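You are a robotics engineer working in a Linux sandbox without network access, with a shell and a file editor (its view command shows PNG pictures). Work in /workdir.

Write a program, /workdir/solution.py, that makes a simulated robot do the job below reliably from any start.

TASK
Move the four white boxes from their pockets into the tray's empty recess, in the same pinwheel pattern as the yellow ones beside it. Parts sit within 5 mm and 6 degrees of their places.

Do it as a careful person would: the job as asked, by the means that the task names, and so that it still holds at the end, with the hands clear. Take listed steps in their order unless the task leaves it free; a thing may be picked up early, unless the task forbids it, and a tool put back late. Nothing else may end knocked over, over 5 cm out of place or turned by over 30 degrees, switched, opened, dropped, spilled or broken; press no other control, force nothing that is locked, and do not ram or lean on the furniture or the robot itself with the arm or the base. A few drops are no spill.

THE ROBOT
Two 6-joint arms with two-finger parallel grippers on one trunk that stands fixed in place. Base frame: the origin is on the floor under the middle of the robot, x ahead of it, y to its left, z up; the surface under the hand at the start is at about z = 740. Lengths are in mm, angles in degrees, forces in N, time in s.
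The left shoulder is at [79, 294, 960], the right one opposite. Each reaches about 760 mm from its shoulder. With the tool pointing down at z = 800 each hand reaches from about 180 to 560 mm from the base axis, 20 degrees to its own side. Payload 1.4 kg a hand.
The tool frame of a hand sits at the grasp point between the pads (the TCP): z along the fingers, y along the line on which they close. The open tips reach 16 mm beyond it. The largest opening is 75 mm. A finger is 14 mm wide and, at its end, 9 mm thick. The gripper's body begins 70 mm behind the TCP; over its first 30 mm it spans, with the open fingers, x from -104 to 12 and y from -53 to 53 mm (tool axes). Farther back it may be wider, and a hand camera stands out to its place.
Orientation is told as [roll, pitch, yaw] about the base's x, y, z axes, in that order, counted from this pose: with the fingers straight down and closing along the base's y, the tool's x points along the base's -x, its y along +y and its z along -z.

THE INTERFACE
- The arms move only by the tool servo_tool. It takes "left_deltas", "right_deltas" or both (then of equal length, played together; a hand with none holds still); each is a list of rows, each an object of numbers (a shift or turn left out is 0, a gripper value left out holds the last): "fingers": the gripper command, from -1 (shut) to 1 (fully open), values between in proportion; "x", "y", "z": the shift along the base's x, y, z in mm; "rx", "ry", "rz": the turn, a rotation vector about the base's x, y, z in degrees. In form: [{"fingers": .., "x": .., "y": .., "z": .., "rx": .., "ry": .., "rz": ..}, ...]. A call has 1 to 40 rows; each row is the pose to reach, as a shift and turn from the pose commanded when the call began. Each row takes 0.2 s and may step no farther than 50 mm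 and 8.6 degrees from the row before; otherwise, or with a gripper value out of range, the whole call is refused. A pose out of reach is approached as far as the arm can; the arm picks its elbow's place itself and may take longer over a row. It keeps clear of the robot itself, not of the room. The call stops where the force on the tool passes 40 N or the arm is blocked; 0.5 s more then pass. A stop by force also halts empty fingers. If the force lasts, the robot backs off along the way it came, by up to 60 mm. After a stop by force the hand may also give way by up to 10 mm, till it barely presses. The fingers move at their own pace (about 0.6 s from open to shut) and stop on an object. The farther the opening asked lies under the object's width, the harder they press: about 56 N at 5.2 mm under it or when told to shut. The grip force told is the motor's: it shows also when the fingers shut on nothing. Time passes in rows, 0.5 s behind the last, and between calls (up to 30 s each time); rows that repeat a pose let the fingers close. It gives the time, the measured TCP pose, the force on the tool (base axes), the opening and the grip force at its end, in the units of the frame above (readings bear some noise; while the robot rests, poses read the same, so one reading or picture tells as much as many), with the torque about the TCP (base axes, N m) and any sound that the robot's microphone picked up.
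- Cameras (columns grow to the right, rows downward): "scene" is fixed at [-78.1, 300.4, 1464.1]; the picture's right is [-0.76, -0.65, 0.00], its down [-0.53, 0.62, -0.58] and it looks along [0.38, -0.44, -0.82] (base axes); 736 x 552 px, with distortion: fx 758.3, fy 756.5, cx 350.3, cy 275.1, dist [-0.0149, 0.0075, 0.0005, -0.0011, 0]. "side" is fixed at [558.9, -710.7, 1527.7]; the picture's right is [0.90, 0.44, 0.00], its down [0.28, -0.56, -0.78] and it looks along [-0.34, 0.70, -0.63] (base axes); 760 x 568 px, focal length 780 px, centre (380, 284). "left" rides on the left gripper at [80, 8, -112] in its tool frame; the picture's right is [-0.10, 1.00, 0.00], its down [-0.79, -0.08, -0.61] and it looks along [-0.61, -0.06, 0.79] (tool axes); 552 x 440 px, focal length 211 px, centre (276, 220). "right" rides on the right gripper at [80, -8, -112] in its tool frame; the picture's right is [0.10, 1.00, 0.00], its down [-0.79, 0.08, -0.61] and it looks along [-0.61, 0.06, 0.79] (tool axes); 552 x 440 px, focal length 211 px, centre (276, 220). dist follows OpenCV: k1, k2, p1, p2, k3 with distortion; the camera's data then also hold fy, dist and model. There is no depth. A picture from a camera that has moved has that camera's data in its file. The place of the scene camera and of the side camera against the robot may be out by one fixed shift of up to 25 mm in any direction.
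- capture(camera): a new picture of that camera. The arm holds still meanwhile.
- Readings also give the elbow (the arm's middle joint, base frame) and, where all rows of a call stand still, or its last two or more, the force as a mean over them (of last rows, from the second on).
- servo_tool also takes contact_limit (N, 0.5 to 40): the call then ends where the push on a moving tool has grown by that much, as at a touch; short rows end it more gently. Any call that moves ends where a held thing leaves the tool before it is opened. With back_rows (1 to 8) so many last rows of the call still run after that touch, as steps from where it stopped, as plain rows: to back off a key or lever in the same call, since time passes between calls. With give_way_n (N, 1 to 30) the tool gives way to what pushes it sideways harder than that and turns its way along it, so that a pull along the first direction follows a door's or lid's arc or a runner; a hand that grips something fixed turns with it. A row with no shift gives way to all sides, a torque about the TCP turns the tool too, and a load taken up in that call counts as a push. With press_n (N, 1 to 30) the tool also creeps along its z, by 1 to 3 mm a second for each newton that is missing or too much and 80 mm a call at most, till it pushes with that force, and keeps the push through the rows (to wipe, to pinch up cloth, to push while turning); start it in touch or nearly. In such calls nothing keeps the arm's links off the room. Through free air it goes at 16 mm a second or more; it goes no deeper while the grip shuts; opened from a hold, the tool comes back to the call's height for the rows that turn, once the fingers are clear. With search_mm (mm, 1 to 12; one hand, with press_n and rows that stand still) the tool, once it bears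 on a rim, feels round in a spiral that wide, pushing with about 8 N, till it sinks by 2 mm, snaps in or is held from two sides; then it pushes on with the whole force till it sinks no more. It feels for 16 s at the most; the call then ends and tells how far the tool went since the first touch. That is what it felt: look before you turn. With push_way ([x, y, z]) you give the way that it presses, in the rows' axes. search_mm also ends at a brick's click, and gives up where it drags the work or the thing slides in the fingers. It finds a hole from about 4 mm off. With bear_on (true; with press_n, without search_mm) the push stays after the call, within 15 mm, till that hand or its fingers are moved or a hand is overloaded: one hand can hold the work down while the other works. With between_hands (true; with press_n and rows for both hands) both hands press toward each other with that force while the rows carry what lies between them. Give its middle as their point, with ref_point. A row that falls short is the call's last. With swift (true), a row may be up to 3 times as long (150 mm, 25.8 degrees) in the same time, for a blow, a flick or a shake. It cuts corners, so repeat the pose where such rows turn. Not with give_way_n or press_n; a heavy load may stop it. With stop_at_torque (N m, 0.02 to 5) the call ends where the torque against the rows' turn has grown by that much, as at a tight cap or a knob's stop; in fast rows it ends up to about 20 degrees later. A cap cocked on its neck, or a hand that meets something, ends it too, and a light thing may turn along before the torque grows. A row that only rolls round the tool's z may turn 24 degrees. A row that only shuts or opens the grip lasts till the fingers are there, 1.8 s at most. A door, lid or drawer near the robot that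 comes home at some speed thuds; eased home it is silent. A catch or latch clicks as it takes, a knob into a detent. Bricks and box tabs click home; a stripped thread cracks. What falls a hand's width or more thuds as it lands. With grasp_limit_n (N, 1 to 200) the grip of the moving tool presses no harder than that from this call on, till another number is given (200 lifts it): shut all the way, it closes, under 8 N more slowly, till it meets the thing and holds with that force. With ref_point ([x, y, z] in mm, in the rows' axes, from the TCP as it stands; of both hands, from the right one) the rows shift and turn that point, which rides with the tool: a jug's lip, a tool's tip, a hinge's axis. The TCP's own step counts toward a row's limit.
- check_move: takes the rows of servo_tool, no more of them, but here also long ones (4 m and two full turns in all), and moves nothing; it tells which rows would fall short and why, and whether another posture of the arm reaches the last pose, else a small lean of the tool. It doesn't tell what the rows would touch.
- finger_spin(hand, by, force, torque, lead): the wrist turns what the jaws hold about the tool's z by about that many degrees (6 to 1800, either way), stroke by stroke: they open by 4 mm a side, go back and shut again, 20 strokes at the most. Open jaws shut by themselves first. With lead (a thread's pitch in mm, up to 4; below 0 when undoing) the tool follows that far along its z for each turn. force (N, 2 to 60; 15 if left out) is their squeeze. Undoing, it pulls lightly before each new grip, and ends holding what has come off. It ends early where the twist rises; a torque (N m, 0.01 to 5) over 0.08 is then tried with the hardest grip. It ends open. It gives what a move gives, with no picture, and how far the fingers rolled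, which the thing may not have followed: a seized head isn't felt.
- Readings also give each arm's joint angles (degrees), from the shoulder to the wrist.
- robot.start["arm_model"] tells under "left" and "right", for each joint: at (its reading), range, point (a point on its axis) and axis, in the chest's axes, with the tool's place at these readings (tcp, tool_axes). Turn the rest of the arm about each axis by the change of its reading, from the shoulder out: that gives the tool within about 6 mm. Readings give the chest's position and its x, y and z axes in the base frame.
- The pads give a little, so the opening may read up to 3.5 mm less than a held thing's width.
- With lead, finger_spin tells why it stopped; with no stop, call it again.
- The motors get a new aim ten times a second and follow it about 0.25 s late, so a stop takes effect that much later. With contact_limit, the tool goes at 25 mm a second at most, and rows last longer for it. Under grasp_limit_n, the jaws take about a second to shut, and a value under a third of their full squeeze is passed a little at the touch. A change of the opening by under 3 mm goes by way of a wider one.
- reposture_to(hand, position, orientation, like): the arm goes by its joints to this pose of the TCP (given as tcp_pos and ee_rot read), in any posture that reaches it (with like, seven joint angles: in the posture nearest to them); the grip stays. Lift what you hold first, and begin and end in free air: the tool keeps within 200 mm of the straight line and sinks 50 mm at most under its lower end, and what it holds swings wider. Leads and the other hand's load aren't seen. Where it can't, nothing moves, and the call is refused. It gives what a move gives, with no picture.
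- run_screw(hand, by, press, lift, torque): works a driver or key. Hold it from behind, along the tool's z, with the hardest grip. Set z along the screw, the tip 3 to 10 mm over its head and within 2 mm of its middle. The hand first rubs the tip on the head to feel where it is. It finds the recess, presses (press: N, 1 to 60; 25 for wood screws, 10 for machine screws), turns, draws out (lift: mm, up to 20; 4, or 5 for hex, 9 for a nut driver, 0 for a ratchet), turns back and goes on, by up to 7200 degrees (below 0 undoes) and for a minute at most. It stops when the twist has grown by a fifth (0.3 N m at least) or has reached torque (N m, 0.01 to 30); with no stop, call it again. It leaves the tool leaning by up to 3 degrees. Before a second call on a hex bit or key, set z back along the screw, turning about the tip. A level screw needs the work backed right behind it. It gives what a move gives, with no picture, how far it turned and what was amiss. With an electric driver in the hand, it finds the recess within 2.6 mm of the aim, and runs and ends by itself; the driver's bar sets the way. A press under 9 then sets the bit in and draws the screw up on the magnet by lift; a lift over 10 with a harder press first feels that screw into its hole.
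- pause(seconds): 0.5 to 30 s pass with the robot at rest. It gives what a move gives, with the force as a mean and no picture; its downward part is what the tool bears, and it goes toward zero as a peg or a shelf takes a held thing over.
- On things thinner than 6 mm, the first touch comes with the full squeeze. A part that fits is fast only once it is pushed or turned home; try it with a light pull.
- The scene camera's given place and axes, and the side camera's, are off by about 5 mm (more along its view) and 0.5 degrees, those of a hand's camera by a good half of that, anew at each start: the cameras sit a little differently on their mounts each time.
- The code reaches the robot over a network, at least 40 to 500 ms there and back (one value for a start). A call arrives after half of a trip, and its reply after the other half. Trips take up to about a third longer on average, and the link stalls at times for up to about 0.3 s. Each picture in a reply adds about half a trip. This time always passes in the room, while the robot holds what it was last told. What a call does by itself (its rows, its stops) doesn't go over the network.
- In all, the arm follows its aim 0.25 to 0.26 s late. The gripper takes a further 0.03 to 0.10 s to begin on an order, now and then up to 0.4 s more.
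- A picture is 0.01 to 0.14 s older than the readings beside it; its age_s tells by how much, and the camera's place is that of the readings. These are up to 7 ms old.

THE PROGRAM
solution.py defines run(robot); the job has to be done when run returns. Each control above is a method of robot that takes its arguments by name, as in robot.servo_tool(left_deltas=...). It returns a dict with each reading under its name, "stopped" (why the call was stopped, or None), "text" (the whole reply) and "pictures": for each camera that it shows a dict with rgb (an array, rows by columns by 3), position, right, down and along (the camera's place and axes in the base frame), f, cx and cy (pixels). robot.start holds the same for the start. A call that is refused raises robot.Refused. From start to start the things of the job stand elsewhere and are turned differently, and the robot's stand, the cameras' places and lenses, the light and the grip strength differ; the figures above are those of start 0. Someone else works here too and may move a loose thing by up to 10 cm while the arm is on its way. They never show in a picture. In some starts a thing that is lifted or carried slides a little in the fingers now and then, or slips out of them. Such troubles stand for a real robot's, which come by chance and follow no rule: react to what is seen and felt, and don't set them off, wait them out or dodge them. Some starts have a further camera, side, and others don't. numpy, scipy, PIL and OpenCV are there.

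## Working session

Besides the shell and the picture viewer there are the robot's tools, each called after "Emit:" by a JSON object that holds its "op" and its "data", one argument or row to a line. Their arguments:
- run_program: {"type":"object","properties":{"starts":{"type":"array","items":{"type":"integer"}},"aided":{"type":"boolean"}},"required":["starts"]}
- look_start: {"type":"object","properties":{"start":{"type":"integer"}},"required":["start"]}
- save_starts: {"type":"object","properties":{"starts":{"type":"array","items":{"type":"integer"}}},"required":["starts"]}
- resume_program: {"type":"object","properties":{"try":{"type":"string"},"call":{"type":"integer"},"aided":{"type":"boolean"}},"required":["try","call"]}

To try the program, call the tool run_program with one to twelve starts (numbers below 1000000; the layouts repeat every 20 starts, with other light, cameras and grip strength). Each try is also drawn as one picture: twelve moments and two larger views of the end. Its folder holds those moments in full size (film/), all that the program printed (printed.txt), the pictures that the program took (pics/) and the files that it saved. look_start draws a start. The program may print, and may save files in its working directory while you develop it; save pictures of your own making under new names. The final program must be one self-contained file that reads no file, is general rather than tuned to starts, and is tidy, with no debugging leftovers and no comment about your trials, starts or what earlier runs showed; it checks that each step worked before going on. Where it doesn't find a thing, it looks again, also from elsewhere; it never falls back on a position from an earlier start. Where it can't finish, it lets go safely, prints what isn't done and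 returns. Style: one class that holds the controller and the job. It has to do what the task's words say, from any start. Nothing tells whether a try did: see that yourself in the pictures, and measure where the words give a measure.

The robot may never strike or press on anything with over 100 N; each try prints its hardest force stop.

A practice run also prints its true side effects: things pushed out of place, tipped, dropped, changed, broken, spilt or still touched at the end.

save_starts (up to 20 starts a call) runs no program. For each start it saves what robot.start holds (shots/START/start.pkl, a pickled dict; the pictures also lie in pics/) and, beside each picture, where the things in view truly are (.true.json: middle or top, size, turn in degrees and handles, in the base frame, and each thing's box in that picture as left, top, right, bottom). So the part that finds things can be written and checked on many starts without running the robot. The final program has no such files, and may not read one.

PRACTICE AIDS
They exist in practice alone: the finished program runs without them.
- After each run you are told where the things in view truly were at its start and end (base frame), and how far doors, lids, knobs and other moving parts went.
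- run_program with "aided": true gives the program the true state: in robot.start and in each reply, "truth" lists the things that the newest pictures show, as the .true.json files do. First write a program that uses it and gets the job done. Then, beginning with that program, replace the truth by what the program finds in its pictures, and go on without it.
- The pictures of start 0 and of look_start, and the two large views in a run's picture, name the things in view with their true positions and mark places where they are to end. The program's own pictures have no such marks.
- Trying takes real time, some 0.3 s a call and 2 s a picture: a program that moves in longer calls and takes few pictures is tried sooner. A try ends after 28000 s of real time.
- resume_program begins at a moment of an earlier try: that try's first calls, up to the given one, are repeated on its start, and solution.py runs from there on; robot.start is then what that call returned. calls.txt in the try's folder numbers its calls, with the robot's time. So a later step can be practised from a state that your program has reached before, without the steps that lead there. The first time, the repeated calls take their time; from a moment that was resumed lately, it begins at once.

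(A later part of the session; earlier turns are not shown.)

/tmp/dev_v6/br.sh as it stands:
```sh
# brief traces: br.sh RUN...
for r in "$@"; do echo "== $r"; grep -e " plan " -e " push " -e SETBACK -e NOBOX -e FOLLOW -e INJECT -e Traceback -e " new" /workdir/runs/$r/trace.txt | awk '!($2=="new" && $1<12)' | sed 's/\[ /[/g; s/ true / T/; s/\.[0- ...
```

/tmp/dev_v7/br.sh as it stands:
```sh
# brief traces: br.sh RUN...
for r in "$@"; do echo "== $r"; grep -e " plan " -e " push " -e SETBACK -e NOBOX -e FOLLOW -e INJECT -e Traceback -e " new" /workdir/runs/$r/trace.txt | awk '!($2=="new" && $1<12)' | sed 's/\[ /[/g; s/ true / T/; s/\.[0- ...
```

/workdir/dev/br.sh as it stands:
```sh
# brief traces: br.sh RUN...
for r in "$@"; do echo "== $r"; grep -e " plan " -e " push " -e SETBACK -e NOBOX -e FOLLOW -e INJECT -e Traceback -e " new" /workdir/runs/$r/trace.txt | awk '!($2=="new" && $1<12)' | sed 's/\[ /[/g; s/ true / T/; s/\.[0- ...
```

```bash
cd /workdir/dev; sh br.sh 022_start302; cat tr.sh; grep -n -B12 -A3 SETBACK ../runs/022_start302/trace.txt | cut -c1-190 | head -120
```

```text
== 022_start302
  5 plan left box [-97 -209 10 -1 0 63] slot [83 -50 18 0 0 -90] grip [-2 0 16 0 -15 0] 28 back 0 0 5 8.2s
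 40 plan left box [-71 52 18 2 0 0] slot [69 -93 18 0 0 180] grip [-0 -3 16 0 -20 90] 56 back 0 0 4 6.2s
 75 plan left box [-71 0 18 0 0 0] slot [26 -78 18 0 0 90] grip [0 2 16 0 -15 -90] 56 back 0 0 4 3.9s
110 plan left box [-157 -24 10 3 0 92] slot [19 -35 23 0 0 0] grip [-0 -1 16 0 10 -90] 56 back 21 3 0 1.7s
119 NOBOX [-157 -24 15 5 -1 92] 0.49 41 T[-158 -24 11] 3 0
119 SETBACK the box is not where it was
126 new [-157 -24 11 0 0 92] 0.94 79 T[-158 -24 11] 3 0
126 plan left box [-157 -24 11 0 0 92] slot [19 -35 23 0 0 0] grip [-0 -1 16 0 10 -90] 56 back 21 6 0 1.1s
138 SETBACK the tray was not where it had been
143 plan left box [-152 -29 11 0 0 93] slot [19 -35 23 0 0 0] grip [-0 -1 16 0 10 -90] 56 back 21 9 0 2.1s
153 SETBACK the tray was not where it had been
158 plan left box [-156 -22 10 -1 0 93] slot [19 -35 23 0 0 0] grip [-0 -1 16 0 10 -90] 56 back 21 12 0 3.9s
169 NOBOX [-157 -25 15 5 -1 92] 0.49 41 T[-158 -24 11] 3 0
169 SETBACK the box is not where it was
176 new [-156 -24 11 0 0 93] 0.96 81 T[-158 -24 11] 3 0
176 plan left box [-156 -24 11 0 0 93] slot [19 -35 23 0 0 0] grip [-0 -1 16 0 10 -90] 56 back 21 15 0 3.5s
209 push left axis 0 box [21 -37 20 0 3 0] way [-11 3 24 0 -15 -90] 0.0
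# usage: tr.sh RUN [from] [to] [all]
f=/workdir/runs/$1/trace.txt
if [ "$4" = all ]; then cat $f; else grep -v -e " look" -e " mv " $f; fi | awk -v a=${2:-0} -v b=${3:-9999} '$1>=a && $1<=b' | sed 's/\[ /[/g; s/strain/s/; s/ true / T/' | cut -c1-200
192-112 box [-157.6 -25.1 15.3 2.5 -0.1 92.7] 0.95 80 true [-158 -24 11] 3.0 0
193-113 mv l 5 [ -9.3 -4.3 -17.4 -0.8 -4.0 0.6] -> [-156.5 -25.9 53.9 -0.5 10.5 3.0] F [ 0.3 -0.7 -0.1] op 72.7  t 233.8
194-114 look 0.73 63 tool [-157.9 -25.7 54.4 -0.6 10.5 3.1] err [3.6 3.4 2.9 1.1 2.6 0.1]
195-114 box [-157.6 -24.7 15.2 3.0 -1.1 93.0] 0.99 83 true [-158 -24 11] 3.0 0
196-115 look 0.74 64 tool [-158.0 -25.6 54.5 -0.6 10.6 3.1] err [3.5 3.4 3.0 1.1 2.6 0.1]
197-115 box [-157.7 -24.6 15.3 2.8 -1.5 93.2] 0.96 81 true [-158 -24 11] 3.0 0
198-116 mv l 5 [ 2.3 1.1 -22.7 0.6 -0.5 -0.0] -> [-154.6 -25.4 35.1 -0.6 9.8 3.2] F [-1.0 0.2 -0.6] op 72.7  t 236.0
199-117 look 0.70 52 tool [-157.0 -26.3 34.8 -0.6 9.9 3.1] err [ 1.1 2.5 2.7 1.0 2.7 -0.0]
200-117 box [-157.7 -24.9 15.1 5.8 -1.2 92.6] 0.73 61 true [-158 -24 11] 3.0 0
201-118 mv l 2 [ 1.2 1.5 -3.1 0.6 0.1 -0.6] -> [-156.5 -22.6 29.9 0.2 9.9 2.5] F [-1.1 1.4 0.7] op 72.7  t 237.4
202-119 look 0.69 50 tool [-157.0 -22.7 30.0 0.2 10.0 2.4] err [ 0.7 2.4 2.8 1.0 2.7 -0.1]
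203-119 NOBOX [-157.7 -24.9 15.1 5.8 -1.2 92.6] 0.49 41 true [-158 -24 11] 3.0 0
204:119 SETBACK the box is not where it was
205-119 RECOVER
206-119 LET_GO
207-120 mv l 8 [ 0.0 0.0 40.0 0.0 0.0 -0.0] -> [-158.3 -22.2 67.0 0.4 10.2 2.3] F [0.4 0.1 0.0] op 72.7  t 240.6
--
225-128 box [-156.8 -24.0 11.4 -0.9 -0.4 92.9] 0.98 82 true [-158 -24 11] 3.0 0
226-129 mv l 5 [ 4.7 0.1 -20.2 -0.0 0.2 0.5] -> [-155.6 -23.9 46.9 0.2 10.4 3.4] F [-0.8 -0.4 0.1] op 72.7  t 271.8
227-130 look 0.76 63 tool [-156.0 -23.7 46.6 0.3 10.4 3.4] err [ 0.7 3.4 -1.4 0.7 -1.2 -0.3]
228-130 box [-157.0 -24.2 11.5 -0.4 -0.5 93.0] 0.99 83 true [-158 -24 11] 3.0 0
229-131 look 0.75 62 tool [-156.0 -23.7 46.6 0.4 10.4 3.4] err [ 0.7 3.4 -1.4 0.7 -1.2 -0.3]
230-131 box [-157.1 -24.2 11.6 -0.4 -0.4 93.0] 0.99 83 true [-158 -24 11] 3.0 0
231-132 mv l 5 [ 0.8 -0.4 -18.5 -0.3 -0.4 -0.4] -> [-152.8 -26.0 29.0 -0.5 10.1 3.0] F [-0.1 -0.7 0.4] op 72.7  t 273.9
232-133 look 0.68 54 tool [-152.5 -26.1 29.1 -0.5 10.1 3.1] err [ 1.0 3.4 -1.3 0.7 -1.2 -0.2]
233-133 box [-157.2 -24.2 11.7 -0.4 -0.5 93.0] 1.00 84 true [-158 -24 11] 3.0 0
234-134 mv l 2 [-2.8 2.0 0.0 0.5 -0.1 -0.2] -> [-155.2 -23.8 27.7 -0.2 10.3 2.9] F [-0.1 -0.8 -0.1] op 72.7  t 275.3
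235-135 REGAIN_TRAY
236-136 mv l 11 [ 0.0 0.0 60.0 -0.0 0.0 0.0] -> [-157.2 -20.7 84.6 0.3 10.4 3.1] F [ 0.8 0.0 -0.8] op 72.7  t 281.4
237:138 SETBACK the tray was not where it had been
238-138 RECOVER
239-138 LET_GO
240-139 mv l 2 [-0.0 1.1 -0.1 0.0 0.0 -0.0] -> [-149.4 -21.8 92.2 1.0 16.2 3.4] F [ 0.4 0.1 -0.3] op 72.7  t 289.8
--
251-143 PICK
252-144 mv l 12 [-194.7 37.8 -42.4 0.4 26.3 3.2] -> [-148.8 -28.7 63.4 0.4 9.8 3.0] F [ 0.4 -0.3 0.4] op 72.7  t 302.2
253-145 look 0.79 88 tool [-146.7 -25.4 60.5 0.5 9.5 2.1] err [-4.0 10.4 -2.3 0.7 -2.0 -0.6]
254-145 box [-158.4 -23.6 10.8 -1.9 0.0 92.4] 0.93 78 true [-158 -24 11] 3.0 0
255-146 mv l 4 [ -9.7 2.0 -12.2 -0.5 0.5 0.4] -> [-155.7 -23.6 49.6 0.0 9.5 2.4] F [-0.3 0.5 -0.1] op 72.7  t 306.4
256-147 look 0.66 61 tool [-154.3 -23.5 49.7 -0.1 9.5 2.8] err [-2.6 10.4 -2.2 0.6 -2.0 -0.2]
257-147 box [-157.1 -23.9 11.1 -1.1 -0.6 93.0] 0.96 81 true [-158 -24 11] 3.0 0
258-148 look 0.67 62 tool [-154.1 -23.7 49.6 -0.1 9.5 2.8] err [-2.5 10.2 -2.3 0.6 -2.0 -0.2]
259-148 box [-156.9 -24.0 10.9 -1.5 -0.4 93.1] 0.96 81 true [-158 -24 11] 3.0 0
260-149 mv l 5 [ -0.9 -0.1 -22.2 0.0 0.5 0.2] -> [-154.7 -24.6 28.3 -0.4 10.1 3.4] F [-1.5 1.1 -0.5] op 72.7  t 311.6
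261-150 REGAIN_TRAY
262-151 mv l 11 [ 0.0 0.0 60.0 -0.0 -0.0 0.0] -> [-156.7 -24.0 83.6 0.0 10.6 3.3] F [-0.4 0.0 -0.8] op 72.7  t 318.8
263:153 SETBACK the tray was not where it had been
264-153 RECOVER
265-153 LET_GO
266-154 mv l 2 [-0.0 0.0 -1.7 -0.0 0.0 0.0] -> [-149.4 -24.4 92.5 0.2 17.3 3.3] F [ 0.2 -0.7 -0.1] op 72.7  t 329.1
--
283-162 box [-157.0 -25.1 14.4 2.0 -0.6 93.1] 0.92 77 true [-158 -24 11] 3.0 0
284-163 mv l 2 [ 2.6 -0.7 0.0 0.5 -0.7 -0.2] -> [-157.0 -24.3 47.1 0.1 9.8 3.1] F [ 0.3 0.3 -0.3] op 72.7  t 353.5
285-164 look 0.71 60 tool [-156.9 -23.9 47.4 0.1 9.8 3.1] err [-0.9 7.8 3.2 1.2 2.9 0.2]
286-164 box [-157.3 -25.0 14.7 2.8 -1.3 93.2] 0.95 80 true [-158 -24 11] 3.0 0
287-165 look 0.71 60 tool [-156.9 -23.8 47.5 0.1 9.8 3.1] err [-1.0 7.9 3.3 1.1 2.9 0.2]
288-165 box [-157.5 -24.9 15.1 3.1 -1.8 93.4] 0.99 83 true [-158 -24 11] 3.0 0
289-166 mv l 4 [ 1.3 -1.0 -15.9 -0.1 0.2 0.2] -> [-153.4 -27.6 35.4 -0.4 9.5 3.2] F [-0.9 -0.2 0.0] op 72.7  t 355.5
290-167 look 0.71 58 tool [-155.0 -27.9 35.1 -0.4 9.5 3.2] err [-2.5 7.6 3.0 1.1 3.0 0.2]
291-167 box [-157.8 -25.0 15.7 5.0 -1.2 92.6] 0.77 65 true [-158 -24 11] 3.0 0
292-168 mv l 2 [-0.9 3.0 -2.9 0.4 0.5 -0.7] -> [-156.3 -24.9 32.0 -0.0 10.0 2.9] F [-1.6 -0.8 1.3] op 72.7  t 356.9
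293-169 look 0.74 55 tool [-157.1 -25.4 31.9 -0.0 10.1 2.7] err [-3.3 7.1 2.9 1.1 3.0 0.0]
294-169 NOBOX [-157.8 -25.0 15.7 5.0 -1.2 92.6] 0.49 41 true [-158 -24 11] 3.0 0
295:169 SETBACK the box is not where it was
296-169 RECOVER
297-169 LET_GO
298-170 mv l 8 [ 0.0 0.0 38.1 -0.0 0.0 -0.0] -> [-158.4 -22.6 65.1 0.5 10.4 2.8] F [-0.2 0.3 -0.7] op 72.7  t 360.0
```

```bash
cd /workdir/dev; sh tr.sh 022_start302 105 119 all | cut -c1-170; sh tr.sh 022_start302 176 200 all | cut -c1-170; python3 ov.py 022_start302 112 119 130 133
```

```text
105 mv l 3 [0 0 0 0 0 0] -> [32.9 -84.2 36.8 -0.5 -15.9 0.3] F [-0.2 -0.1 0.0] op 72.7  t 215.4
106 mv l 7 [0.0 0.0 34.0 0.0 0.0 0.0] -> [32.5 -84.9 63.6 -0.5 -15.8 0.6] F [-0.1 -0.3 -0.7] op 72.7  t 217.4
107 look 0.87 141 tool [32.2 -85.2 63.5 -0.7 -16.0 0.6] err [-0.7 3.3 -0.2 0.3 -1.4 0.1]
107 box [29.3 -79.5 18.5 -1.6 0.3 90.9] 0.94 63 T[28 -80 18] 1.0 0
107 SURVEY
108 mv l 6 [23.0 20.7 46.5 0.6 -4.0 -0.4] -> [55.4 -67.0 110.0 0.1 -20.5 0.4] F [-0.3 0.4 -0.9] op 72.7  t 219.7
109 mv l 3 [0 0 0 0 0 0] -> [55.4 -67.0 110.0 0.1 -20.5 0.4] F [-0.3 -0.3 -0.3] op 72.7  t 220.9
110 look 0.80 136 tool [54.0 -68.8 110.6 0.2 -21.0 0.7] err [-2.1 1.5 0.4 0.4 -1.9 0.4]
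110 box [85.6 -47.9 18.1 1.8 0.1 -89.0] 0.96 65 T[84 -48 18] -180.0 0
110 box [72.7 -91.6 17.9 -1.0 -0.0 -179.6] 1.00 54 T[71 -91 18] -89.0 0
110 box [29.3 -79.7 18.2 -0.7 -0.1 91.0] 0.93 71 T[28 -80 18] 1.0 0
110 PLAN
110 plan left box [-157.8 -24.4 10.7 3.2 0.1 92.6] slot [19.8 -35.5 23.0 0.0 0.0 0.0] grip [-0.0 -1.9 16.5 0.0 10.0 -90.0] 56.0 back 21.0 3.2 0.0 1.7s
110 PICK
111 mv l 12 [-209.5 46.0 -45.3 -0.9 31.0 1.9] -> [-153.6 -22.3 68.3 0.1 9.6 2.5] F [0.3 -0.4 -0.7] op 72.7  t 226.3
112 look 0.67 80 tool [-146.4 -20.6 70.3 1.0 14.0 2.2] err [5.0 3.1 2.4 1.2 2.5 -0.1]
112 box [-157.6 -25.1 15.3 2.5 -0.1 92.7] 0.95 80 T[-158 -24 11] 3.0 0
113 mv l 5 [-9.3 -4.3 -17.4 -0.8 -4.0 0.6] -> [-156.5 -25.9 53.9 -0.5 10.5 3.0] F [0.3 -0.7 -0.1] op 72.7  t 233.8
114 look 0.73 63 tool [-157.9 -25.7 54.4 -0.6 10.5 3.1] err [3.6 3.4 2.9 1.1 2.6 0.1]
114 box [-157.6 -24.7 15.2 3.0 -1.1 93.0] 0.99 83 T[-158 -24 11] 3.0 0
115 look 0.74 64 tool [-158.0 -25.6 54.5 -0.6 10.6 3.1] err [3.5 3.4 3.0 1.1 2.6 0.1]
115 box [-157.7 -24.6 15.3 2.8 -1.5 93.2] 0.96 81 T[-158 -24 11] 3.0 0
116 mv l 5 [2.3 1.1 -22.7 0.6 -0.5 -0.0] -> [-154.6 -25.4 35.1 -0.6 9.8 3.2] F [-1.0 0.2 -0.6] op 72.7  t 236.0
117 look 0.70 52 tool [-157.0 -26.3 34.8 -0.6 9.9 3.1] err [1.1 2.5 2.7 1.0 2.7 -0.0]
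117 box [-157.7 -24.9 15.1 5.8 -1.2 92.6] 0.73 61 T[-158 -24 11] 3.0 0
118 mv l 2 [1.2 1.5 -3.1 0.6 0.1 -0.6] -> [-156.5 -22.6 29.9 0.2 9.9 2.5] F [-1.1 1.4 0.7] op 72.7  t 237.4
119 look 0.69 50 tool [-157.0 -22.7 30.0 0.2 10.0 2.4] err [0.7 2.4 2.8 1.0 2.7 -0.1]
119 NOBOX [-157.7 -24.9 15.1 5.8 -1.2 92.6] 0.49 41 T[-158 -24 11] 3.0 0
119 SETBACK the box is not where it was
119 RECOVER
119 LET_GO
176 look 0.88 206 tool [-148.9 -21.3 165.2 0.5 0.4 -0.4] err [-1.9 7.7 0.2 0.7 -1.5 0.1]
176 box [-156.9 -24.5 11.0 -0.5 -0.2 93.0] 0.96 81 T[-158 -24 11] 3.0 0
176 new [-156.9 -24.5 11.0 -0.5 -0.2 93.0] 0.96 81 T[-158 -24 11] 3.0 0
176 PLAN
176 plan left box [-156.9 -24.5 11.0 -0.5 -0.2 93.0] slot [19.8 -35.5 23.0 0.0 0.0 0.0] grip [-0.0 -1.9 16.5 0.0 10.0 -90.0] 56.0 back 21.0 15.3 0.0 3.5s
176 PICK
177 mv l 7 [-6.2 -3.0 -99.6 -0.6 9.6 3.4] -> [-156.8 -26.0 69.8 -0.5 9.8 2.9] F [0.0 0.0 0.0] op 72.7  t 387.0
178 look 0.73 72 tool [-158.2 -25.8 68.3 -0.5 10.0 2.5] err [-3.3 7.9 -1.3 0.7 -1.3 -0.3]
178 box [-156.8 -24.2 11.3 -0.9 -0.7 92.9] 0.96 81 T[-158 -24 11] 3.0 0
179 mv l 5 [3.3 1.7 -19.4 0.5 0.0 0.3] -> [-155.4 -25.3 49.0 -0.1 10.2 3.0] F [-0.3 -0.2 0.5] op 72.7  t 390.3
180 look 0.66 57 tool [-155.6 -25.4 48.9 -0.1 10.2 3.0] err [-3.4 7.8 -1.4 0.7 -1.3 -0.3]
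180 box [-156.9 -24.1 11.3 -0.7 -0.5 93.1] 1.00 84 T[-158 -24 11] 3.0 0
181 look 0.69 59 tool [-155.5 -25.5 48.9 -0.1 10.2 3.0] err [-3.4 7.7 -1.4 0.7 -1.3 -0.3]
181 box [-156.9 -24.1 11.3 -0.7 -0.3 93.1] 1.00 84 T[-158 -24 11] 3.0 0
182 mv l 5 [0.6 1.5 -21.1 0.1 -0.2 0.1] -> [-153.7 -23.9 27.7 -0.1 10.2 3.3] F [-0.9 -0.2 0.0] op 72.7  t 393.8
183 look 0.66 50 tool [-154.1 -24.1 27.5 -0.0 10.2 3.3] err [-3.9 7.5 -1.6 0.7 -1.3 -0.3]
183 box [-157.1 -24.2 11.7 -0.5 -0.7 93.3] 0.99 83 T[-158 -24 11] 3.0 0
184 mv l 3 [0 0 0 0 0 0] -> [-154.3 -23.4 26.6 -0.0 10.3 3.2] F [0.0 -0.1 1.6] op 54.5  t 396.6
185 look 0.72 56 tool [-154.0 -23.1 26.7 0.1 10.3 3.3] err [-3.6 7.8 -1.5 0.8 -1.3 -0.2]
185 box [-157.2 -23.7 11.3 -0.7 -0.5 93.2] 0.98 61 T[-158 -24 11] 3.0 0
186 mv l 5 [0.0 0.0 20.0 -0.0 0.0 -0.0] -> [-155.8 -21.1 41.8 0.5 10.6 3.4] F [0.0 0.7 -0.5] op 54.5  t 398.5
186 PLACE
187 mv l 21 [175.9 -16.3 31.5 -0.0 0.7 -93.4] -> [22.0 -39.6 79.0 0.8 12.0 -89.8] F [0.5 -0.7 -0.1] op 54.5  t 403.6
188 look 0.95 184 tool [23.5 -42.0 80.6 1.5 11.9 -89.7] err [-2.1 5.3 0.1 0.7 -2.0 -0.2]
188 held [22.5 -38.0 65.8 1.2 -1.5 -0.2] 0.89 75 [-0.9 0.4 0.5 0.3 -0.0 -0.1] s [0.0 0.0 0.0] T[21 -38 67] -90.0 3
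189 mv l 5 [-2.3 5.6 -17.8 -1.2 1.5 0.1] -> [20.7 -33.9 60.1 -0.4 11.6 -89.9] F [0.2 0.3 0.4] op 54.5  t 408.0
190 look 0.96 157 tool [20.2 -34.1 60.0 -0.2 11.7 -90.0] err [-2.5 5.0 0.0 0.8 -2.2 -0.4]
190 held [18.8 -30.1 45.5 0.9 0.2 -0.1] 0.88 74 [-0.9 0.4 0.8 0.2 -0.0 -0.1] s [0.5 -2.6 2.7] T[18 -30 46] -90.0 3
191 mv l 2 [0.9 -2.4 -0.4 -0.9 -0.2 0.1] -> [19.8 -36.2 57.4 -0.3 10.9 -90.0] F [1.1 -0.2 -0.3] op 54.5  t 409.3
192 look 0.96 157 tool [19.8 -35.9 57.2 -0.2 11.0 -90.0] err [-2.6 5.4 -0.2 0.9 -2.2 -0.4]
192 held [18.4 -31.9 42.6 0.4 0.2 0.0] 0.87 73 [-0.8 0.5 0.7 0.4 -0.0 -0.1] s [1.8 -2.9 4.9] T[18 -32 43] -90.0 2
193 mv l 4 [1.3 -0.7 -14.5 -0.4 -0.2 -0.0] -> [23.8 -38.9 47.5 0.6 10.3 -89.9] F [-1.0 0.2 -0.9] op 54.5  t 411.0
194 look 0.98 150 tool [23.3 -38.7 48.0 0.7 10.3 -89.8] err [-3.1 5.6 0.3 0.9 -2.4 -0.3]
194 held [22.0 -35.2 33.9 -0.2 -0.7 -0.0] 0.88 74 [-1.0 0.2 1.3 0.5 -0.0 -0.1] s [-1.0 -0.5 0.1] T[22 -35 34] -90.0 1
195 mv l 3 [-2.0 2.5 -5.9 0.2 0.7 0.0] -> [20.6 -35.9 42.2 0.0 10.4 -89.8] F [-0.3 0.6 -1.1] op 54.5  t 412.5
196 look 0.97 143 tool [20.5 -36.2 42.3 0.1 10.4 -89.8] err [-3.3 5.3 0.4 0.9 -2.5 -0.4]
196 held [19.0 -32.6 28.2 0.0 -0.1 0.1] 0.88 74 [-1.1 0.3 1.2 0.7 -0.0 -0.1] s [-0.4 -0.8 -0.1] T[19 -32 28] -90.0 1
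197 mv l 3 [0.7 -8.9 -0.0 -0.0 0.1 -0.1] -> [22.8 -42.6 41.0 -0.0 10.4 -89.9] F [0.8 0.8 0.6] op 54.5  t 414.0
198 look 0.94 142 tool [23.9 -41.2 40.9 0.1 10.4 -89.8] err [-2.1 6.7 0.3 0.9 -2.5 -0.2]
198 held [22.9 -37.4 27.3 -0.1 -0.1 0.1] 0.85 71 [-0.6 0.5 1.8 0.5 -0.0 -0.1] s [-2.0 -3.3 1.2] T[23 -37 27] -90.0 1
199 mv l 2 [-3.2 -4.1 -0.0 0.1 0.1 -0.1] -> [20.1 -41.9 40.8 -0.6 11.0 -90.2] F [-0.7 1.2 -0.4] op 54.5  t 415.2
200 look 0.95 142 tool [20.4 -41.7 40.6 -0.6 11.0 -90.1] err [-1.8 7.0 0.1 0.9 -2.5 -0.1]
200 held [19.1 -37.8 26.7 0.5 0.6 -0.0] 0.89 75 [-0.7 0.5 1.4 0.5 -0.0 -0.1] s [-1.3 -6.7 1.3] T[19 -37 26] -90.0 2
```

View /tmp/ov.png

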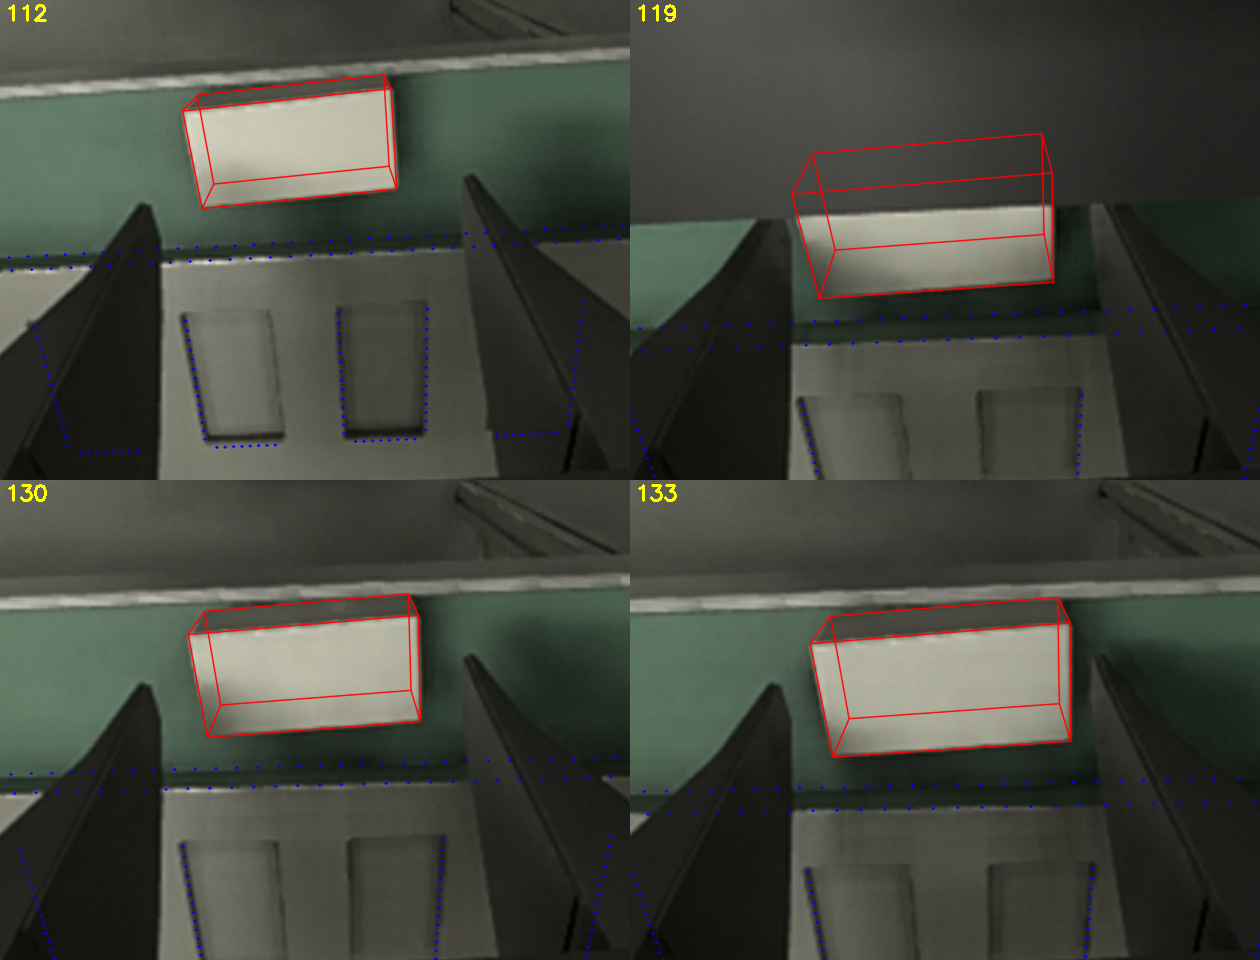

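```bash
cd /workdir/dev; cat ov.py; head -c 300 t2[0-9].py t3[0-2].py | grep -e '^==>' -e '^"""' 
```

```text
"""overlay: python3 ov.py run call call ... -> /tmp/ov.png"""
import pickle,sys
from core import *
np.set_printoptions(precision=2,suppress=True,linewidth=220)
def load(run):
    log=pickle.load(open(f'/workdir/runs/{run}/log.pkl','rb'))
    P=PinwheelPacker(SimpleNamespace(start=log[0][2])); return P,log
def view_of(P,log,i):
    r=log[i][2]; d=r['dbg']; h=d['hand']; P.hand=h; P.arms[h].mount=d['mount']; P.tray=d['base']
    v=P.develop(r['pictures'][h]); v.tray=d["tray"]; v.mount=d["mount"]; P.mask_gripper(v,d['opening']); return v
def wire(P,v,im,pose,half,col,k):
    c=corners(half); u=P.pixels(v,carried(pose,c))
    for a in range(8):
        for b in (1,2,4):
            if not a&b: cv2.line(im,*[tuple((((u[j]+.5)*k-.5)*16).astype(int).tolist()) for j in (a,a|b)],col,1,cv2.LINE_AA,4)
def truth(log,i):
    t0=[t for t in log[0][2]['truth'] if t['name']=='pallet tray'][0]['centre']
    return [(np.array(t['centre'])-[t0[0],t0[1],740],t) for t in log[i][2].get('truth',[]) if t['name']=='pallet box']
if __name__=='__main__':
    P,log=load(sys.argv[1]); ims=[]; args=sys.argv[2:]; k=3; raw='raw' in args; full='full' in args
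    for i in [int(a) for a in args if a.isdigit()]:
        v=view_of(P,log,i); r=log[i][2]
        if full: k=1 if len(args)>5 else 2
        im=cv2.resize(r['pictures'][P.hand]['rgb'][...,::-1],None,fx=k,fy=k,interpolation=cv2.INTER_CUBIC)
        if not raw:
            for (pose,sh,n),half,held in r.get('fits',[])[-(12 if full else 3):]: wire(P,v,im,v.tray@pose,half,(0,0,255),k)
            for u in P.pixels(v,carried(v.tray,P.tray_edges(inverse(v.tray)[:3,3])[:,:3])):
                if abs(u).max()<2000: cv2.circle(im,tuple((((u+.5)*k-.5)*16).astype(int).tolist()),14,(255,0,0),-1,cv2.LINE_AA,4)
        if not full: im=im[130*k:290*k,170*k:380*k]
        im=im.copy(); cv2.putText(im,str(i),(5,20),0,.7,(0,255,255),2); ims.append(im)
    if len(ims)%2 and len(ims)>1: ims.append(ims[0]*0)
    cv2.imwrite('/tmp/ov.png',ims[0] if len(ims)==1 else np.vstack([np.hstack(ims[j:j+2]) for j in range(0,len(ims),2)]))
==> t20.py <==
"""replays watch_held on logged frames"""
==> t21.py <==
"""plan on a logged state: run call"""
==> t22.py <==
==> t23.py <==
==> t24.py <==
==> t25.py <==
==> t26.py <==
"""collect resting-box cases"""
==> t27.py <==
"""resting-box refit variants"""
==> t28.py <==
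==> t29.py <==
"""per-edge residuals of level boxes (level fit, free in the plane)"""
==> t30.py <==
==> t31.py <==
==> t32.py <==
"""held box: does a search along the line of sight help?"""
```

```bash
cd /workdir/dev; cat > t34.py <<'EOF'
import re,sys,glob,numpy as np
tot=0
for f in sorted(sum([glob.glob(f'/workdir/runs/{r}*/trace.txt') for r in sys.argv[1:]],[])):
    bad=[]
    for l in open(f):
        m=re.match(r'\s*(\d+) box \[(.*?)\] ([\d.]+) (\d+) true \[(.*?)\] (\S+) (\d+)',l)
        if m:
            p=np.array(m[2].split(),float); t=np.array(m[5].split(),float); tot+=1
            if np.linalg.norm(p[:3]-t)>3.5 and np.linalg.norm(p[:3]-t)<25: bad.append(f'{m[1]}:{(p[:3]-t).round().astype(int).tolist()}'.replace(' ',''))
    if bad: print(f.split('/')[3],len(bad),' '.join(bad[:9]))
print(tot)
EOF
python3 t34.py 017 018 019 020 021 022
```

```text
017_start102 3 106:[-2,0,4] 110:[-2,0,4] 114:[0,-2,3]
017_start110 9 151:[2,2,-2] 153:[3,3,-2] 155:[3,4,-3] 156:[3,4,-3] 158:[3,3,-2] 160:[3,4,-3] 162:[3,4,-3] 164:[3,4,-3] 166:[3,4,-3]
018_start126 1 273:[4,0,-1]
018_start129 4 208:[-1,1,-3] 210:[-1,2,-3] 211:[-2,2,-3] 213:[-2,3,-3]
018_start13 12 81:[1,-3,2] 82:[1,-3,2] 84:[0,-4,1] 111:[0,4,0] 155:[2,3,-2] 157:[2,3,-2] 158:[2,3,-2] 160:[2,3,-2] 162:[3,4,-2]
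018_start14 2 22:[2,2,-4] 151:[1,6,-4]
019_start140 1 163:[1,-3,-2]
019_start143 15 78:[-3,1,5] 81:[3,-1,3] 83:[3,-1,3] 85:[-2,2,3] 87:[-2,2,3] 88:[-2,2,3] 90:[-1,3,3] 92:[4,1,2] 94:[-1,3,2]
019_start144 2 165:[2,2,-2] 167:[2,2,-2]
019_start146 3 74:[0,1,4] 78:[0,2,3] 117:[5,0,-1]
019_start147 2 313:[18,-1,-3] 319:[2,2,-3]
020_start150 7 222:[2,1,-3] 225:[1,2,-2] 227:[2,3,-3] 229:[2,3,-3] 230:[3,3,-3] 232:[3,4,-3] 234:[3,3,-2]
020_start155 10 61:[4,0,-2] 138:[5,-2,-4] 141:[2,-1,-4] 184:[3,0,-3] 218:[3,0,-3] 227:[5,0,-3] 231:[4,2,2] 233:[3,3,2] 234:[3,3,2]
021_start167 7 171:[0,2,-3] 173:[-1,2,-3] 175:[-1,2,-3] 178:[0,3,-3] 180:[-1,3,-3] 189:[4,-1,1] 195:[2,2,-3]
022_start301 13 136:[0,-4,5] 138:[0,-4,6] 140:[0,-5,6] 141:[0,-5,6] 143:[0,-5,6] 145:[0,-5,6] 178:[1,3,-3] 180:[0,4,-3] 182:[0,4,-3]
022_start302 8 112:[0,-1,4] 114:[0,-1,4] 115:[0,-1,4] 117:[0,-1,4] 162:[1,-1,3] 164:[1,-1,4] 165:[0,-1,4] 167:[0,-1,5]
022_start305 5 157:[2,2,-2] 159:[2,3,-3] 160:[2,3,-3] 162:[2,3,-3] 164:[3,3,-3]
022_start307 5 100:[0,-2,4] 102:[0,-2,4] 103:[0,-2,4] 105:[0,-2,4] 107:[0,-1,3]
2700
```

```bash
cd /workdir/dev; sh tr.sh 022_start301 128 200 all | grep -v " mv " | cut -c1-150
```

```text
130 look 0.82 132 tool [76.5 -47.8 57.1 -0.4 -12.1 0.1] err [-0.5 -14.7 -2.2 -2.1 2.6 -1.3]
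130 box [83.3 -50.6 18.0 1.0 0.4 -90.3] 0.91 68 T[82 -50 18] 180.0 0
130 SURVEY
134 look 0.97 178 tool [54.7 -58.1 116.4 0.7 -0.6 -0.7] err [-1.3 -11.7 1.4 -2.2 2.6 -1.4]
134 box [39.4 -37.7 18.0 -0.5 -0.7 0.1] 1.00 51 T[39 -38 18] -90.0 0
134 box [82.7 -50.3 18.1 0.1 0.3 -90.7] 0.99 71 T[82 -50 18] 180.0 0
134 box [25.1 -79.7 18.0 0.8 0.3 89.9] 1.00 62 T[25 -80 18] 180.0 0
134 PLAN
134 plan right box [-116.2 -192.5 10.9 -0.0 0.5 152.8] slot [90.2 -93.0 23.0 0.0 0.0 180.0] grip [0.0 1.9 16.4 0.0 -10.0 -90.0] 56.0 back 21.0 1.5 0.0
134 PICK
136 look 0.80 82 tool [-116.8 -199.2 70.5 4.3 -7.0 63.6] err [0.5 -16.5 7.4 -3.6 4.5 -0.3]
136 box [-115.9 -194.6 16.1 0.4 -1.1 154.1] 0.99 83 T[-116 -191 11] 63.0 0
138 look 0.76 67 tool [-113.8 -198.2 53.9 0.2 -10.1 64.3] err [0.5 -18.6 6.2 -3.7 4.5 -0.4]
138 box [-116.0 -195.5 17.0 0.9 -1.5 154.8] 1.00 84 T[-116 -191 11] 63.0 0
140 look 0.74 67 tool [-116.8 -197.7 52.1 0.1 -9.9 64.4] err [0.8 -19.2 6.1 -3.7 4.5 -0.4]
140 box [-115.8 -196.0 17.4 0.9 -1.1 154.3] 0.96 81 T[-116 -191 11] 63.0 0
141 look 0.76 68 tool [-116.9 -197.9 52.2 0.1 -10.0 64.4] err [0.7 -19.4 6.2 -3.7 4.4 -0.4]
141 box [-115.9 -196.3 17.5 1.0 -0.8 154.1] 0.98 82 T[-116 -191 11] 63.0 0
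143 look 0.61 25 tool [-118.5 -198.0 34.3 0.1 -10.1 64.4] err [0.0 -19.7 5.7 -3.7 4.4 -0.4]
143 box [-116.0 -196.4 17.2 0.9 -0.8 154.1] 0.99 83 T[-116 -191 11] 63.0 0
145 look 0.91 31 tool [-118.9 -198.4 33.8 -0.3 -10.2 64.4] err [-0.6 -19.7 5.6 -3.7 4.4 -0.3]
145 box [-117.6 -196.3 17.2 0.9 -0.7 154.3] 0.98 52 T[-118 -191 11] 63.0 0
146 PLACE
148 look 0.96 232 tool [90.5 -95.6 71.0 1.5 -14.0 88.5] err [-1.6 -12.9 -2.5 -2.2 3.9 -1.3]
148 held [90.4 -91.8 55.1 -2.8 -1.4 178.9] 0.84 63 [0.0 0.2 0.5 -0.1 -0.0 0.1] s [0.0 0.0 0.0] T[90 -93 56] 88.0 3
150 look 0.94 197 tool [93.3 -101.1 65.2 0.2 -11.8 89.2] err [-0.4 -14.8 -2.4 -2.2 3.9 -1.5]
150 held [93.6 -98.2 48.9 0.2 -0.3 179.2] 0.96 72 [0.1 0.0 0.2 -1.0 0.1 -0.1] s [-2.1 -1.2 -1.0] T[93 -100 50] 89.0 1
152 look 0.95 179 tool [85.5 -101.0 54.7 0.6 -11.5 90.1] err [-0.7 -14.8 -2.5 -2.2 3.8 -1.5]
152 held [85.3 -98.1 38.0 0.6 -0.7 -180.0] 0.95 71 [-0.3 0.0 -0.1 -1.1 0.1 -0.1] s [2.0 -0.8 6.4] T[85 -100 39] 90.0 1
154 look 0.95 193 tool [89.7 -99.1 60.5 -0.2 -11.9 90.7] err [-1.5 -13.3 -2.8 -2.2 3.8 -1.4]
154 held [89.9 -96.2 44.1 0.3 0.1 -179.5] 0.93 70 [-0.0 0.0 0.0 -1.1 0.1 -0.1] s [1.8 -0.8 7.2] T[90 -97 45] 90.0 0
156 look 0.96 168 tool [94.0 -97.4 52.8 -1.2 -12.4 90.8] err [-1.5 -13.0 -2.5 -2.2 3.8 -1.3]
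156 held [94.1 -94.1 36.6 -0.2 1.0 -179.5] 0.93 70 [-0.4 0.3 0.3 -1.1 0.1 -0.1] s [-2.1 -3.6 -0.9] T[94 -95 37] 90.0 1
158 look 0.93 161 tool [90.7 -101.3 43.9 -0.2 -12.3 90.2] err [-1.6 -12.9 -2.2 -2.2 3.8 -1.3]
158 held [91.1 -97.9 27.5 -0.1 0.1 -179.9] 0.92 69 [0.2 0.3 0.1 -1.1 0.1 -0.1] s [-2.5 -3.1 -0.3] T[91 -99 29] 90.0 0
160 look 0.83 144 tool [88.9 -94.5 41.4 0.2 -12.3 89.9] err [-0.2 -15.1 -2.3 -2.2 3.8 -1.4]
160 held [89.1 -91.2 24.7 -0.1 -0.2 179.9] 0.93 70 [0.1 0.3 -0.2 -1.0 0.1 -0.1] s [-0.2 -1.0 2.1] T[89 -93 26] 89.0 1
162 look 0.91 156 tool [91.4 -92.5 40.8 0.1 -12.1 89.7] err [-0.1 -15.3 -2.5 -2.2 3.8 -1.5]
162 held [91.2 -89.1 24.7 -1.2 -0.2 179.7] 0.87 65 [-0.4 0.5 0.4 0.2 0.1 -0.1] s [-1.5 1.0 2.6] T[91 -91 26] 89.0 1
164 look 0.95 161 tool [90.7 -91.3 41.1 -0.3 -10.2 90.1] err [-0.1 -15.8 -2.4 -2.3 3.7 -1.5]
164 held [91.2 -88.8 24.8 2.0 0.1 179.9] 0.99 74 [0.2 0.1 0.2 -1.1 0.1 -0.1] s [-1.8 3.7 2.4] T[91 -91 26] 90.0 2
166 look 0.94 153 tool [89.3 -92.0 37.8 0.1 -10.5 89.7] err [-0.1 -16.3 -2.5 -2.4 3.8 -1.5]
166 held [89.2 -89.3 21.3 2.1 -0.2 179.7] 0.96 51 [-0.2 0.2 0.1 -1.5 0.1 -0.1] s [-1.3 7.2 5.5] T[89 -91 23] 89.0 2
168 look 0.93 158 tool [88.7 -92.2 37.4 -0.2 -12.3 89.7] err [-0.3 -16.0 -2.8 -2.4 3.8 -1.6]
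168 held [89.0 -89.2 20.7 -1.3 0.1 179.6] 0.98 51 [-0.0 -0.1 -0.2 0.1 0.1 -0.1] s [0.0 7.2 5.5] T[88 -91 22] 89.0 0
168 RELEASE
172 look 0.96 225 tool [90.7 -86.2 70.3 -0.5 -14.6 90.5] err [-0.4 -14.8 -3.6 -2.3 3.9 -1.5]
172 box [86.7 -89.5 19.2 -0.5 3.4 -178.9] 0.96 79 T[86 -91 21] 90.0 5
172 SURVEY
175 look 0.96 151 tool [53.2 -59.3 121.7 -5.3 -0.9 1.6] err [-1.4 -11.1 1.8 -2.1 2.3 -1.4]
175 box [39.1 -37.7 17.9 -1.0 -0.4 0.2] 1.00 61 T[39 -38 18] -90.0 0
175 box [82.9 -48.4 18.0 0.4 -0.1 -90.4] 1.00 46 T[83 -48 18] 180.0 0
175 box [85.8 -91.6 18.1 1.4 0.5 179.2] 0.78 52 T[86 -91 21] 90.0 5
175 box [24.9 -79.8 17.8 0.9 0.1 90.1] 1.00 62 T[25 -80 18] 180.0 0
175 push right axis 0 box [85.8 -91.6 18.1 1.4 0.5 179.2] way [-11.0 3.2 24.7 0.0 -15.0 -90.0] 0.0
175 PUSH_HOME
178 look 0.90 245 tool [125.6 -95.1 74.5 5.4 -14.7 88.9] err [-0.6 -11.7 -1.7 -2.2 4.1 -1.1]
178 box [86.6 -88.0 18.0 -0.4 2.3 -177.6] 0.87 73 T[86 -91 21] 90.0 5
180 look 0.88 175 tool [125.7 -96.5 55.3 0.9 -15.2 89.7] err [-0.4 -14.4 -3.3 -2.2 4.1 -1.4]
180 box [86.0 -87.3 18.0 -1.4 1.7 -177.1] 0.92 68 T[86 -91 21] 90.0 5
182 look 0.90 174 tool [124.7 -91.0 53.3 -0.0 -15.1 90.1] err [-0.2 -14.7 -3.6 -2.1 4.1 -1.4]
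182 box [85.9 -87.4 17.9 -1.6 1.7 -176.9] 0.89 66 T[86 -91 21] 90.0 5
184 look 0.90 182 tool [124.7 -90.9 58.6 0.1 -15.0 90.1] err [-0.1 -14.6 -3.7 -2.1 4.1 -1.5]
184 box [85.8 -87.5 17.8 -1.4 1.7 -176.8] 0.91 67 T[86 -91 21] 90.0 5
185 look 0.90 182 tool [124.7 -90.9 58.5 0.1 -15.0 90.1] err [-0.1 -14.6 -3.8 -2.1 4.1 -1.5]
185 box [85.9 -87.6 17.8 -1.3 1.7 -176.8] 0.91 67 T[86 -91 21] 90.0 5
187 look 0.90 145 tool [126.0 -89.0 45.8 -0.6 -15.0 89.9] err [-0.2 -14.8 -3.3 -2.1 4.1 -1.5]
187 box [85.9 -87.5 17.9 -1.5 1.9 -177.2] 0.88 65 T[86 -91 21] 90.0 5
189 look 0.87 129 tool [125.1 -88.7 36.8 -0.2 -14.9 89.9] err [-0.7 -13.5 -2.8 -2.1 4.0 -1.4]
189 box [85.9 -87.3 17.9 -1.5 2.0 -176.5] 0.94 61 T[86 -91 21] 90.0 5
191 look 0.82 115 tool [104.3 -97.3 31.4 -0.6 -15.1 90.2] err [-0.7 -14.7 -3.6 -2.1 3.9 -1.4]
193 look 0.82 123 tool [102.5 -97.4 38.0 -1.2 -15.3 90.4] err [-0.4 -14.9 -3.8 -2.1 3.9 -1.5]
196 look 0.95 209 tool [104.7 -96.1 66.9 1.0 -14.3 89.7] err [-1.5 -13.4 -3.4 -2.1 4.0 -1.4]
196 box [67.4 -92.2 17.3 -0.7 0.3 179.3] 0.95 83 T[67 -93 18] 90.0 0
196 SURVEY
199 look 0.95 146 tool [57.6 -62.4 121.8 -5.9 -0.3 1.3] err [-0.8 -11.8 2.2 -2.2 2.3 -1.5]
199 box [39.2 -37.7 17.9 -1.6 -0.5 0.1] 1.00 61 T[39 -38 18] -90.0 0
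199 box [83.1 -48.3 18.0 0.3 -0.2 -90.4] 0.99 68 T[83 -48 18] 180.0 0
199 box [67.7 -93.3 17.9 -0.9 -0.1 179.9] 0.98 57 T[67 -93 18] 90.0 0
199 box [24.9 -79.6 18.0 0.5 0.3 90.1] 1.00 50 T[25 -80 18] 180.0 0
```

```bash
cd /workdir/dev; cat t26.py t31.py t28.py; ls -la /tmp/*.pkl
```

```text
"""collect resting-box cases"""
import glob,os
from ov import *
rng=np.random.default_rng(0); cases=[]
for d in sorted(glob.glob('../runs/01[7-9]*')+glob.glob('../runs/02[01]*')):
    run=os.path.basename(d); P,log=load(run)
    for i,l in enumerate(log):
        r=l[2]
        if 'dbg' not in r or not r.get('fits') or not r.get('truth'): continue
        D=r['dbg']; T=truth(log,i); tool=inverse(D['mount']@D['tray'])
        items=[]
        for (pose,sh,n),half,held in r['fits']:
            ks=[k for k,(p,h,hd) in enumerate(D['boxes']) if np.linalg.norm(p[:3,3]-pose[:3,3])<14]
            if not ks or not T or half[1]!=14: continue
            w,t=min(T,key=lambda w:np.linalg.norm(w[0]-pose[:3,3]))
            if np.linalg.norm(w-pose[:3,3])>9 or 20<t['tilt']<160: continue
            items.append((ks[0],w,t['yaw'],min(t['tilt'],180-t['tilt']),held,pose))
        if not items: continue
        special=any(it[3]>=3 and not it[4] for it in items) or any(it[1][2]<13 for it in items)
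        if rng.random()<(0.6 if special else 0.15):
            cases.append(dict(run=run,i=i,pic=r['pictures'][D['hand']],D=D,items=items))
    print(run,len(cases),flush=True)
pickle.dump((log[0][2],cases),open('/tmp/cases.pkl','wb'))
from t27 import *
out=[]
for c in cases:
    v=setup(c)
    for k,w,yaw,tl,held,pose in c['items']:
        if held: continue
        b=P.boxes[k]; keep=b.pose; ok=P.refit(v,b); p=b.pose; b.pose=keep
        out.append(dict(run=c['run'],i=c['i'],w=w,tl=tl,tool=inverse(v.mount@v.tray)[:3,3],N=np.r_[p[:3,3]-w,rotation_vector(turn(z=-heading(p))@p)[:2],ok,0]))
pickle.dump(out,open('/tmp/out27.pkl','wb'))
print('missed',[(r['run'],r['i']) for r in out if not r['N'][5]])
import pickle,numpy as np
np.set_printoptions(precision=1,suppress=True,linewidth=200)
out=pickle.load(open('/tmp/out27.pkl','rb'))
for name,sel in (('table',lambda r:r['w'][2]<13),('pocket',lambda r:r['w'][0]<-60 and r['w'][2]>16 and r['tl']<2),('seated survey',lambda r:r['w'][0]>15 and r['w'][2]<19 and r['tl']<2 and r['tool'][2]>100),('seated near',lambda r:r['w'][0]>15 and r['w'][2]<19 and r['tl']<2 and r['tool'][2]<100)):
    R=[r for r in out if sel(r)]; print(name,len(R))
    for n in [k for k in R[0] if len(k)==1 and k.isupper()]:
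        a=np.array([r[n] for r in R]); print(' ',n,'z',np.percentile(a[:,2],[1,5,50,95,99]),'|roll|',np.percentile(abs(a[:,3]),[50,95,99,100]),'|pitch|',np.percentile(abs(a[:,4]),[50,95,99,100]),'share',np.percentile(a[:,5]*100,[5,50]))
for r in out:
    if r['tl']>=6.5 or (r['run']=='021_start167' and r['i']<18): print(r['run'],r['i'],r['w'],r['tl'],r['tool'][2].round(),*[f"{n} {r[n][:5]} {r[n][5]:.2f} {r[n][6]:.0f}" for n in r if len(n)==1 and n.isupper()])
-rw-r--r-- 1 agent agent 482329733 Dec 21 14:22 /tmp/cases.pkl
-rw-r--r-- 1 agent agent    286032 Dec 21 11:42 /tmp/feats.pkl
-rw-r--r-- 1 agent agent    124888 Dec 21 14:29 /tmp/out27.pkl
```

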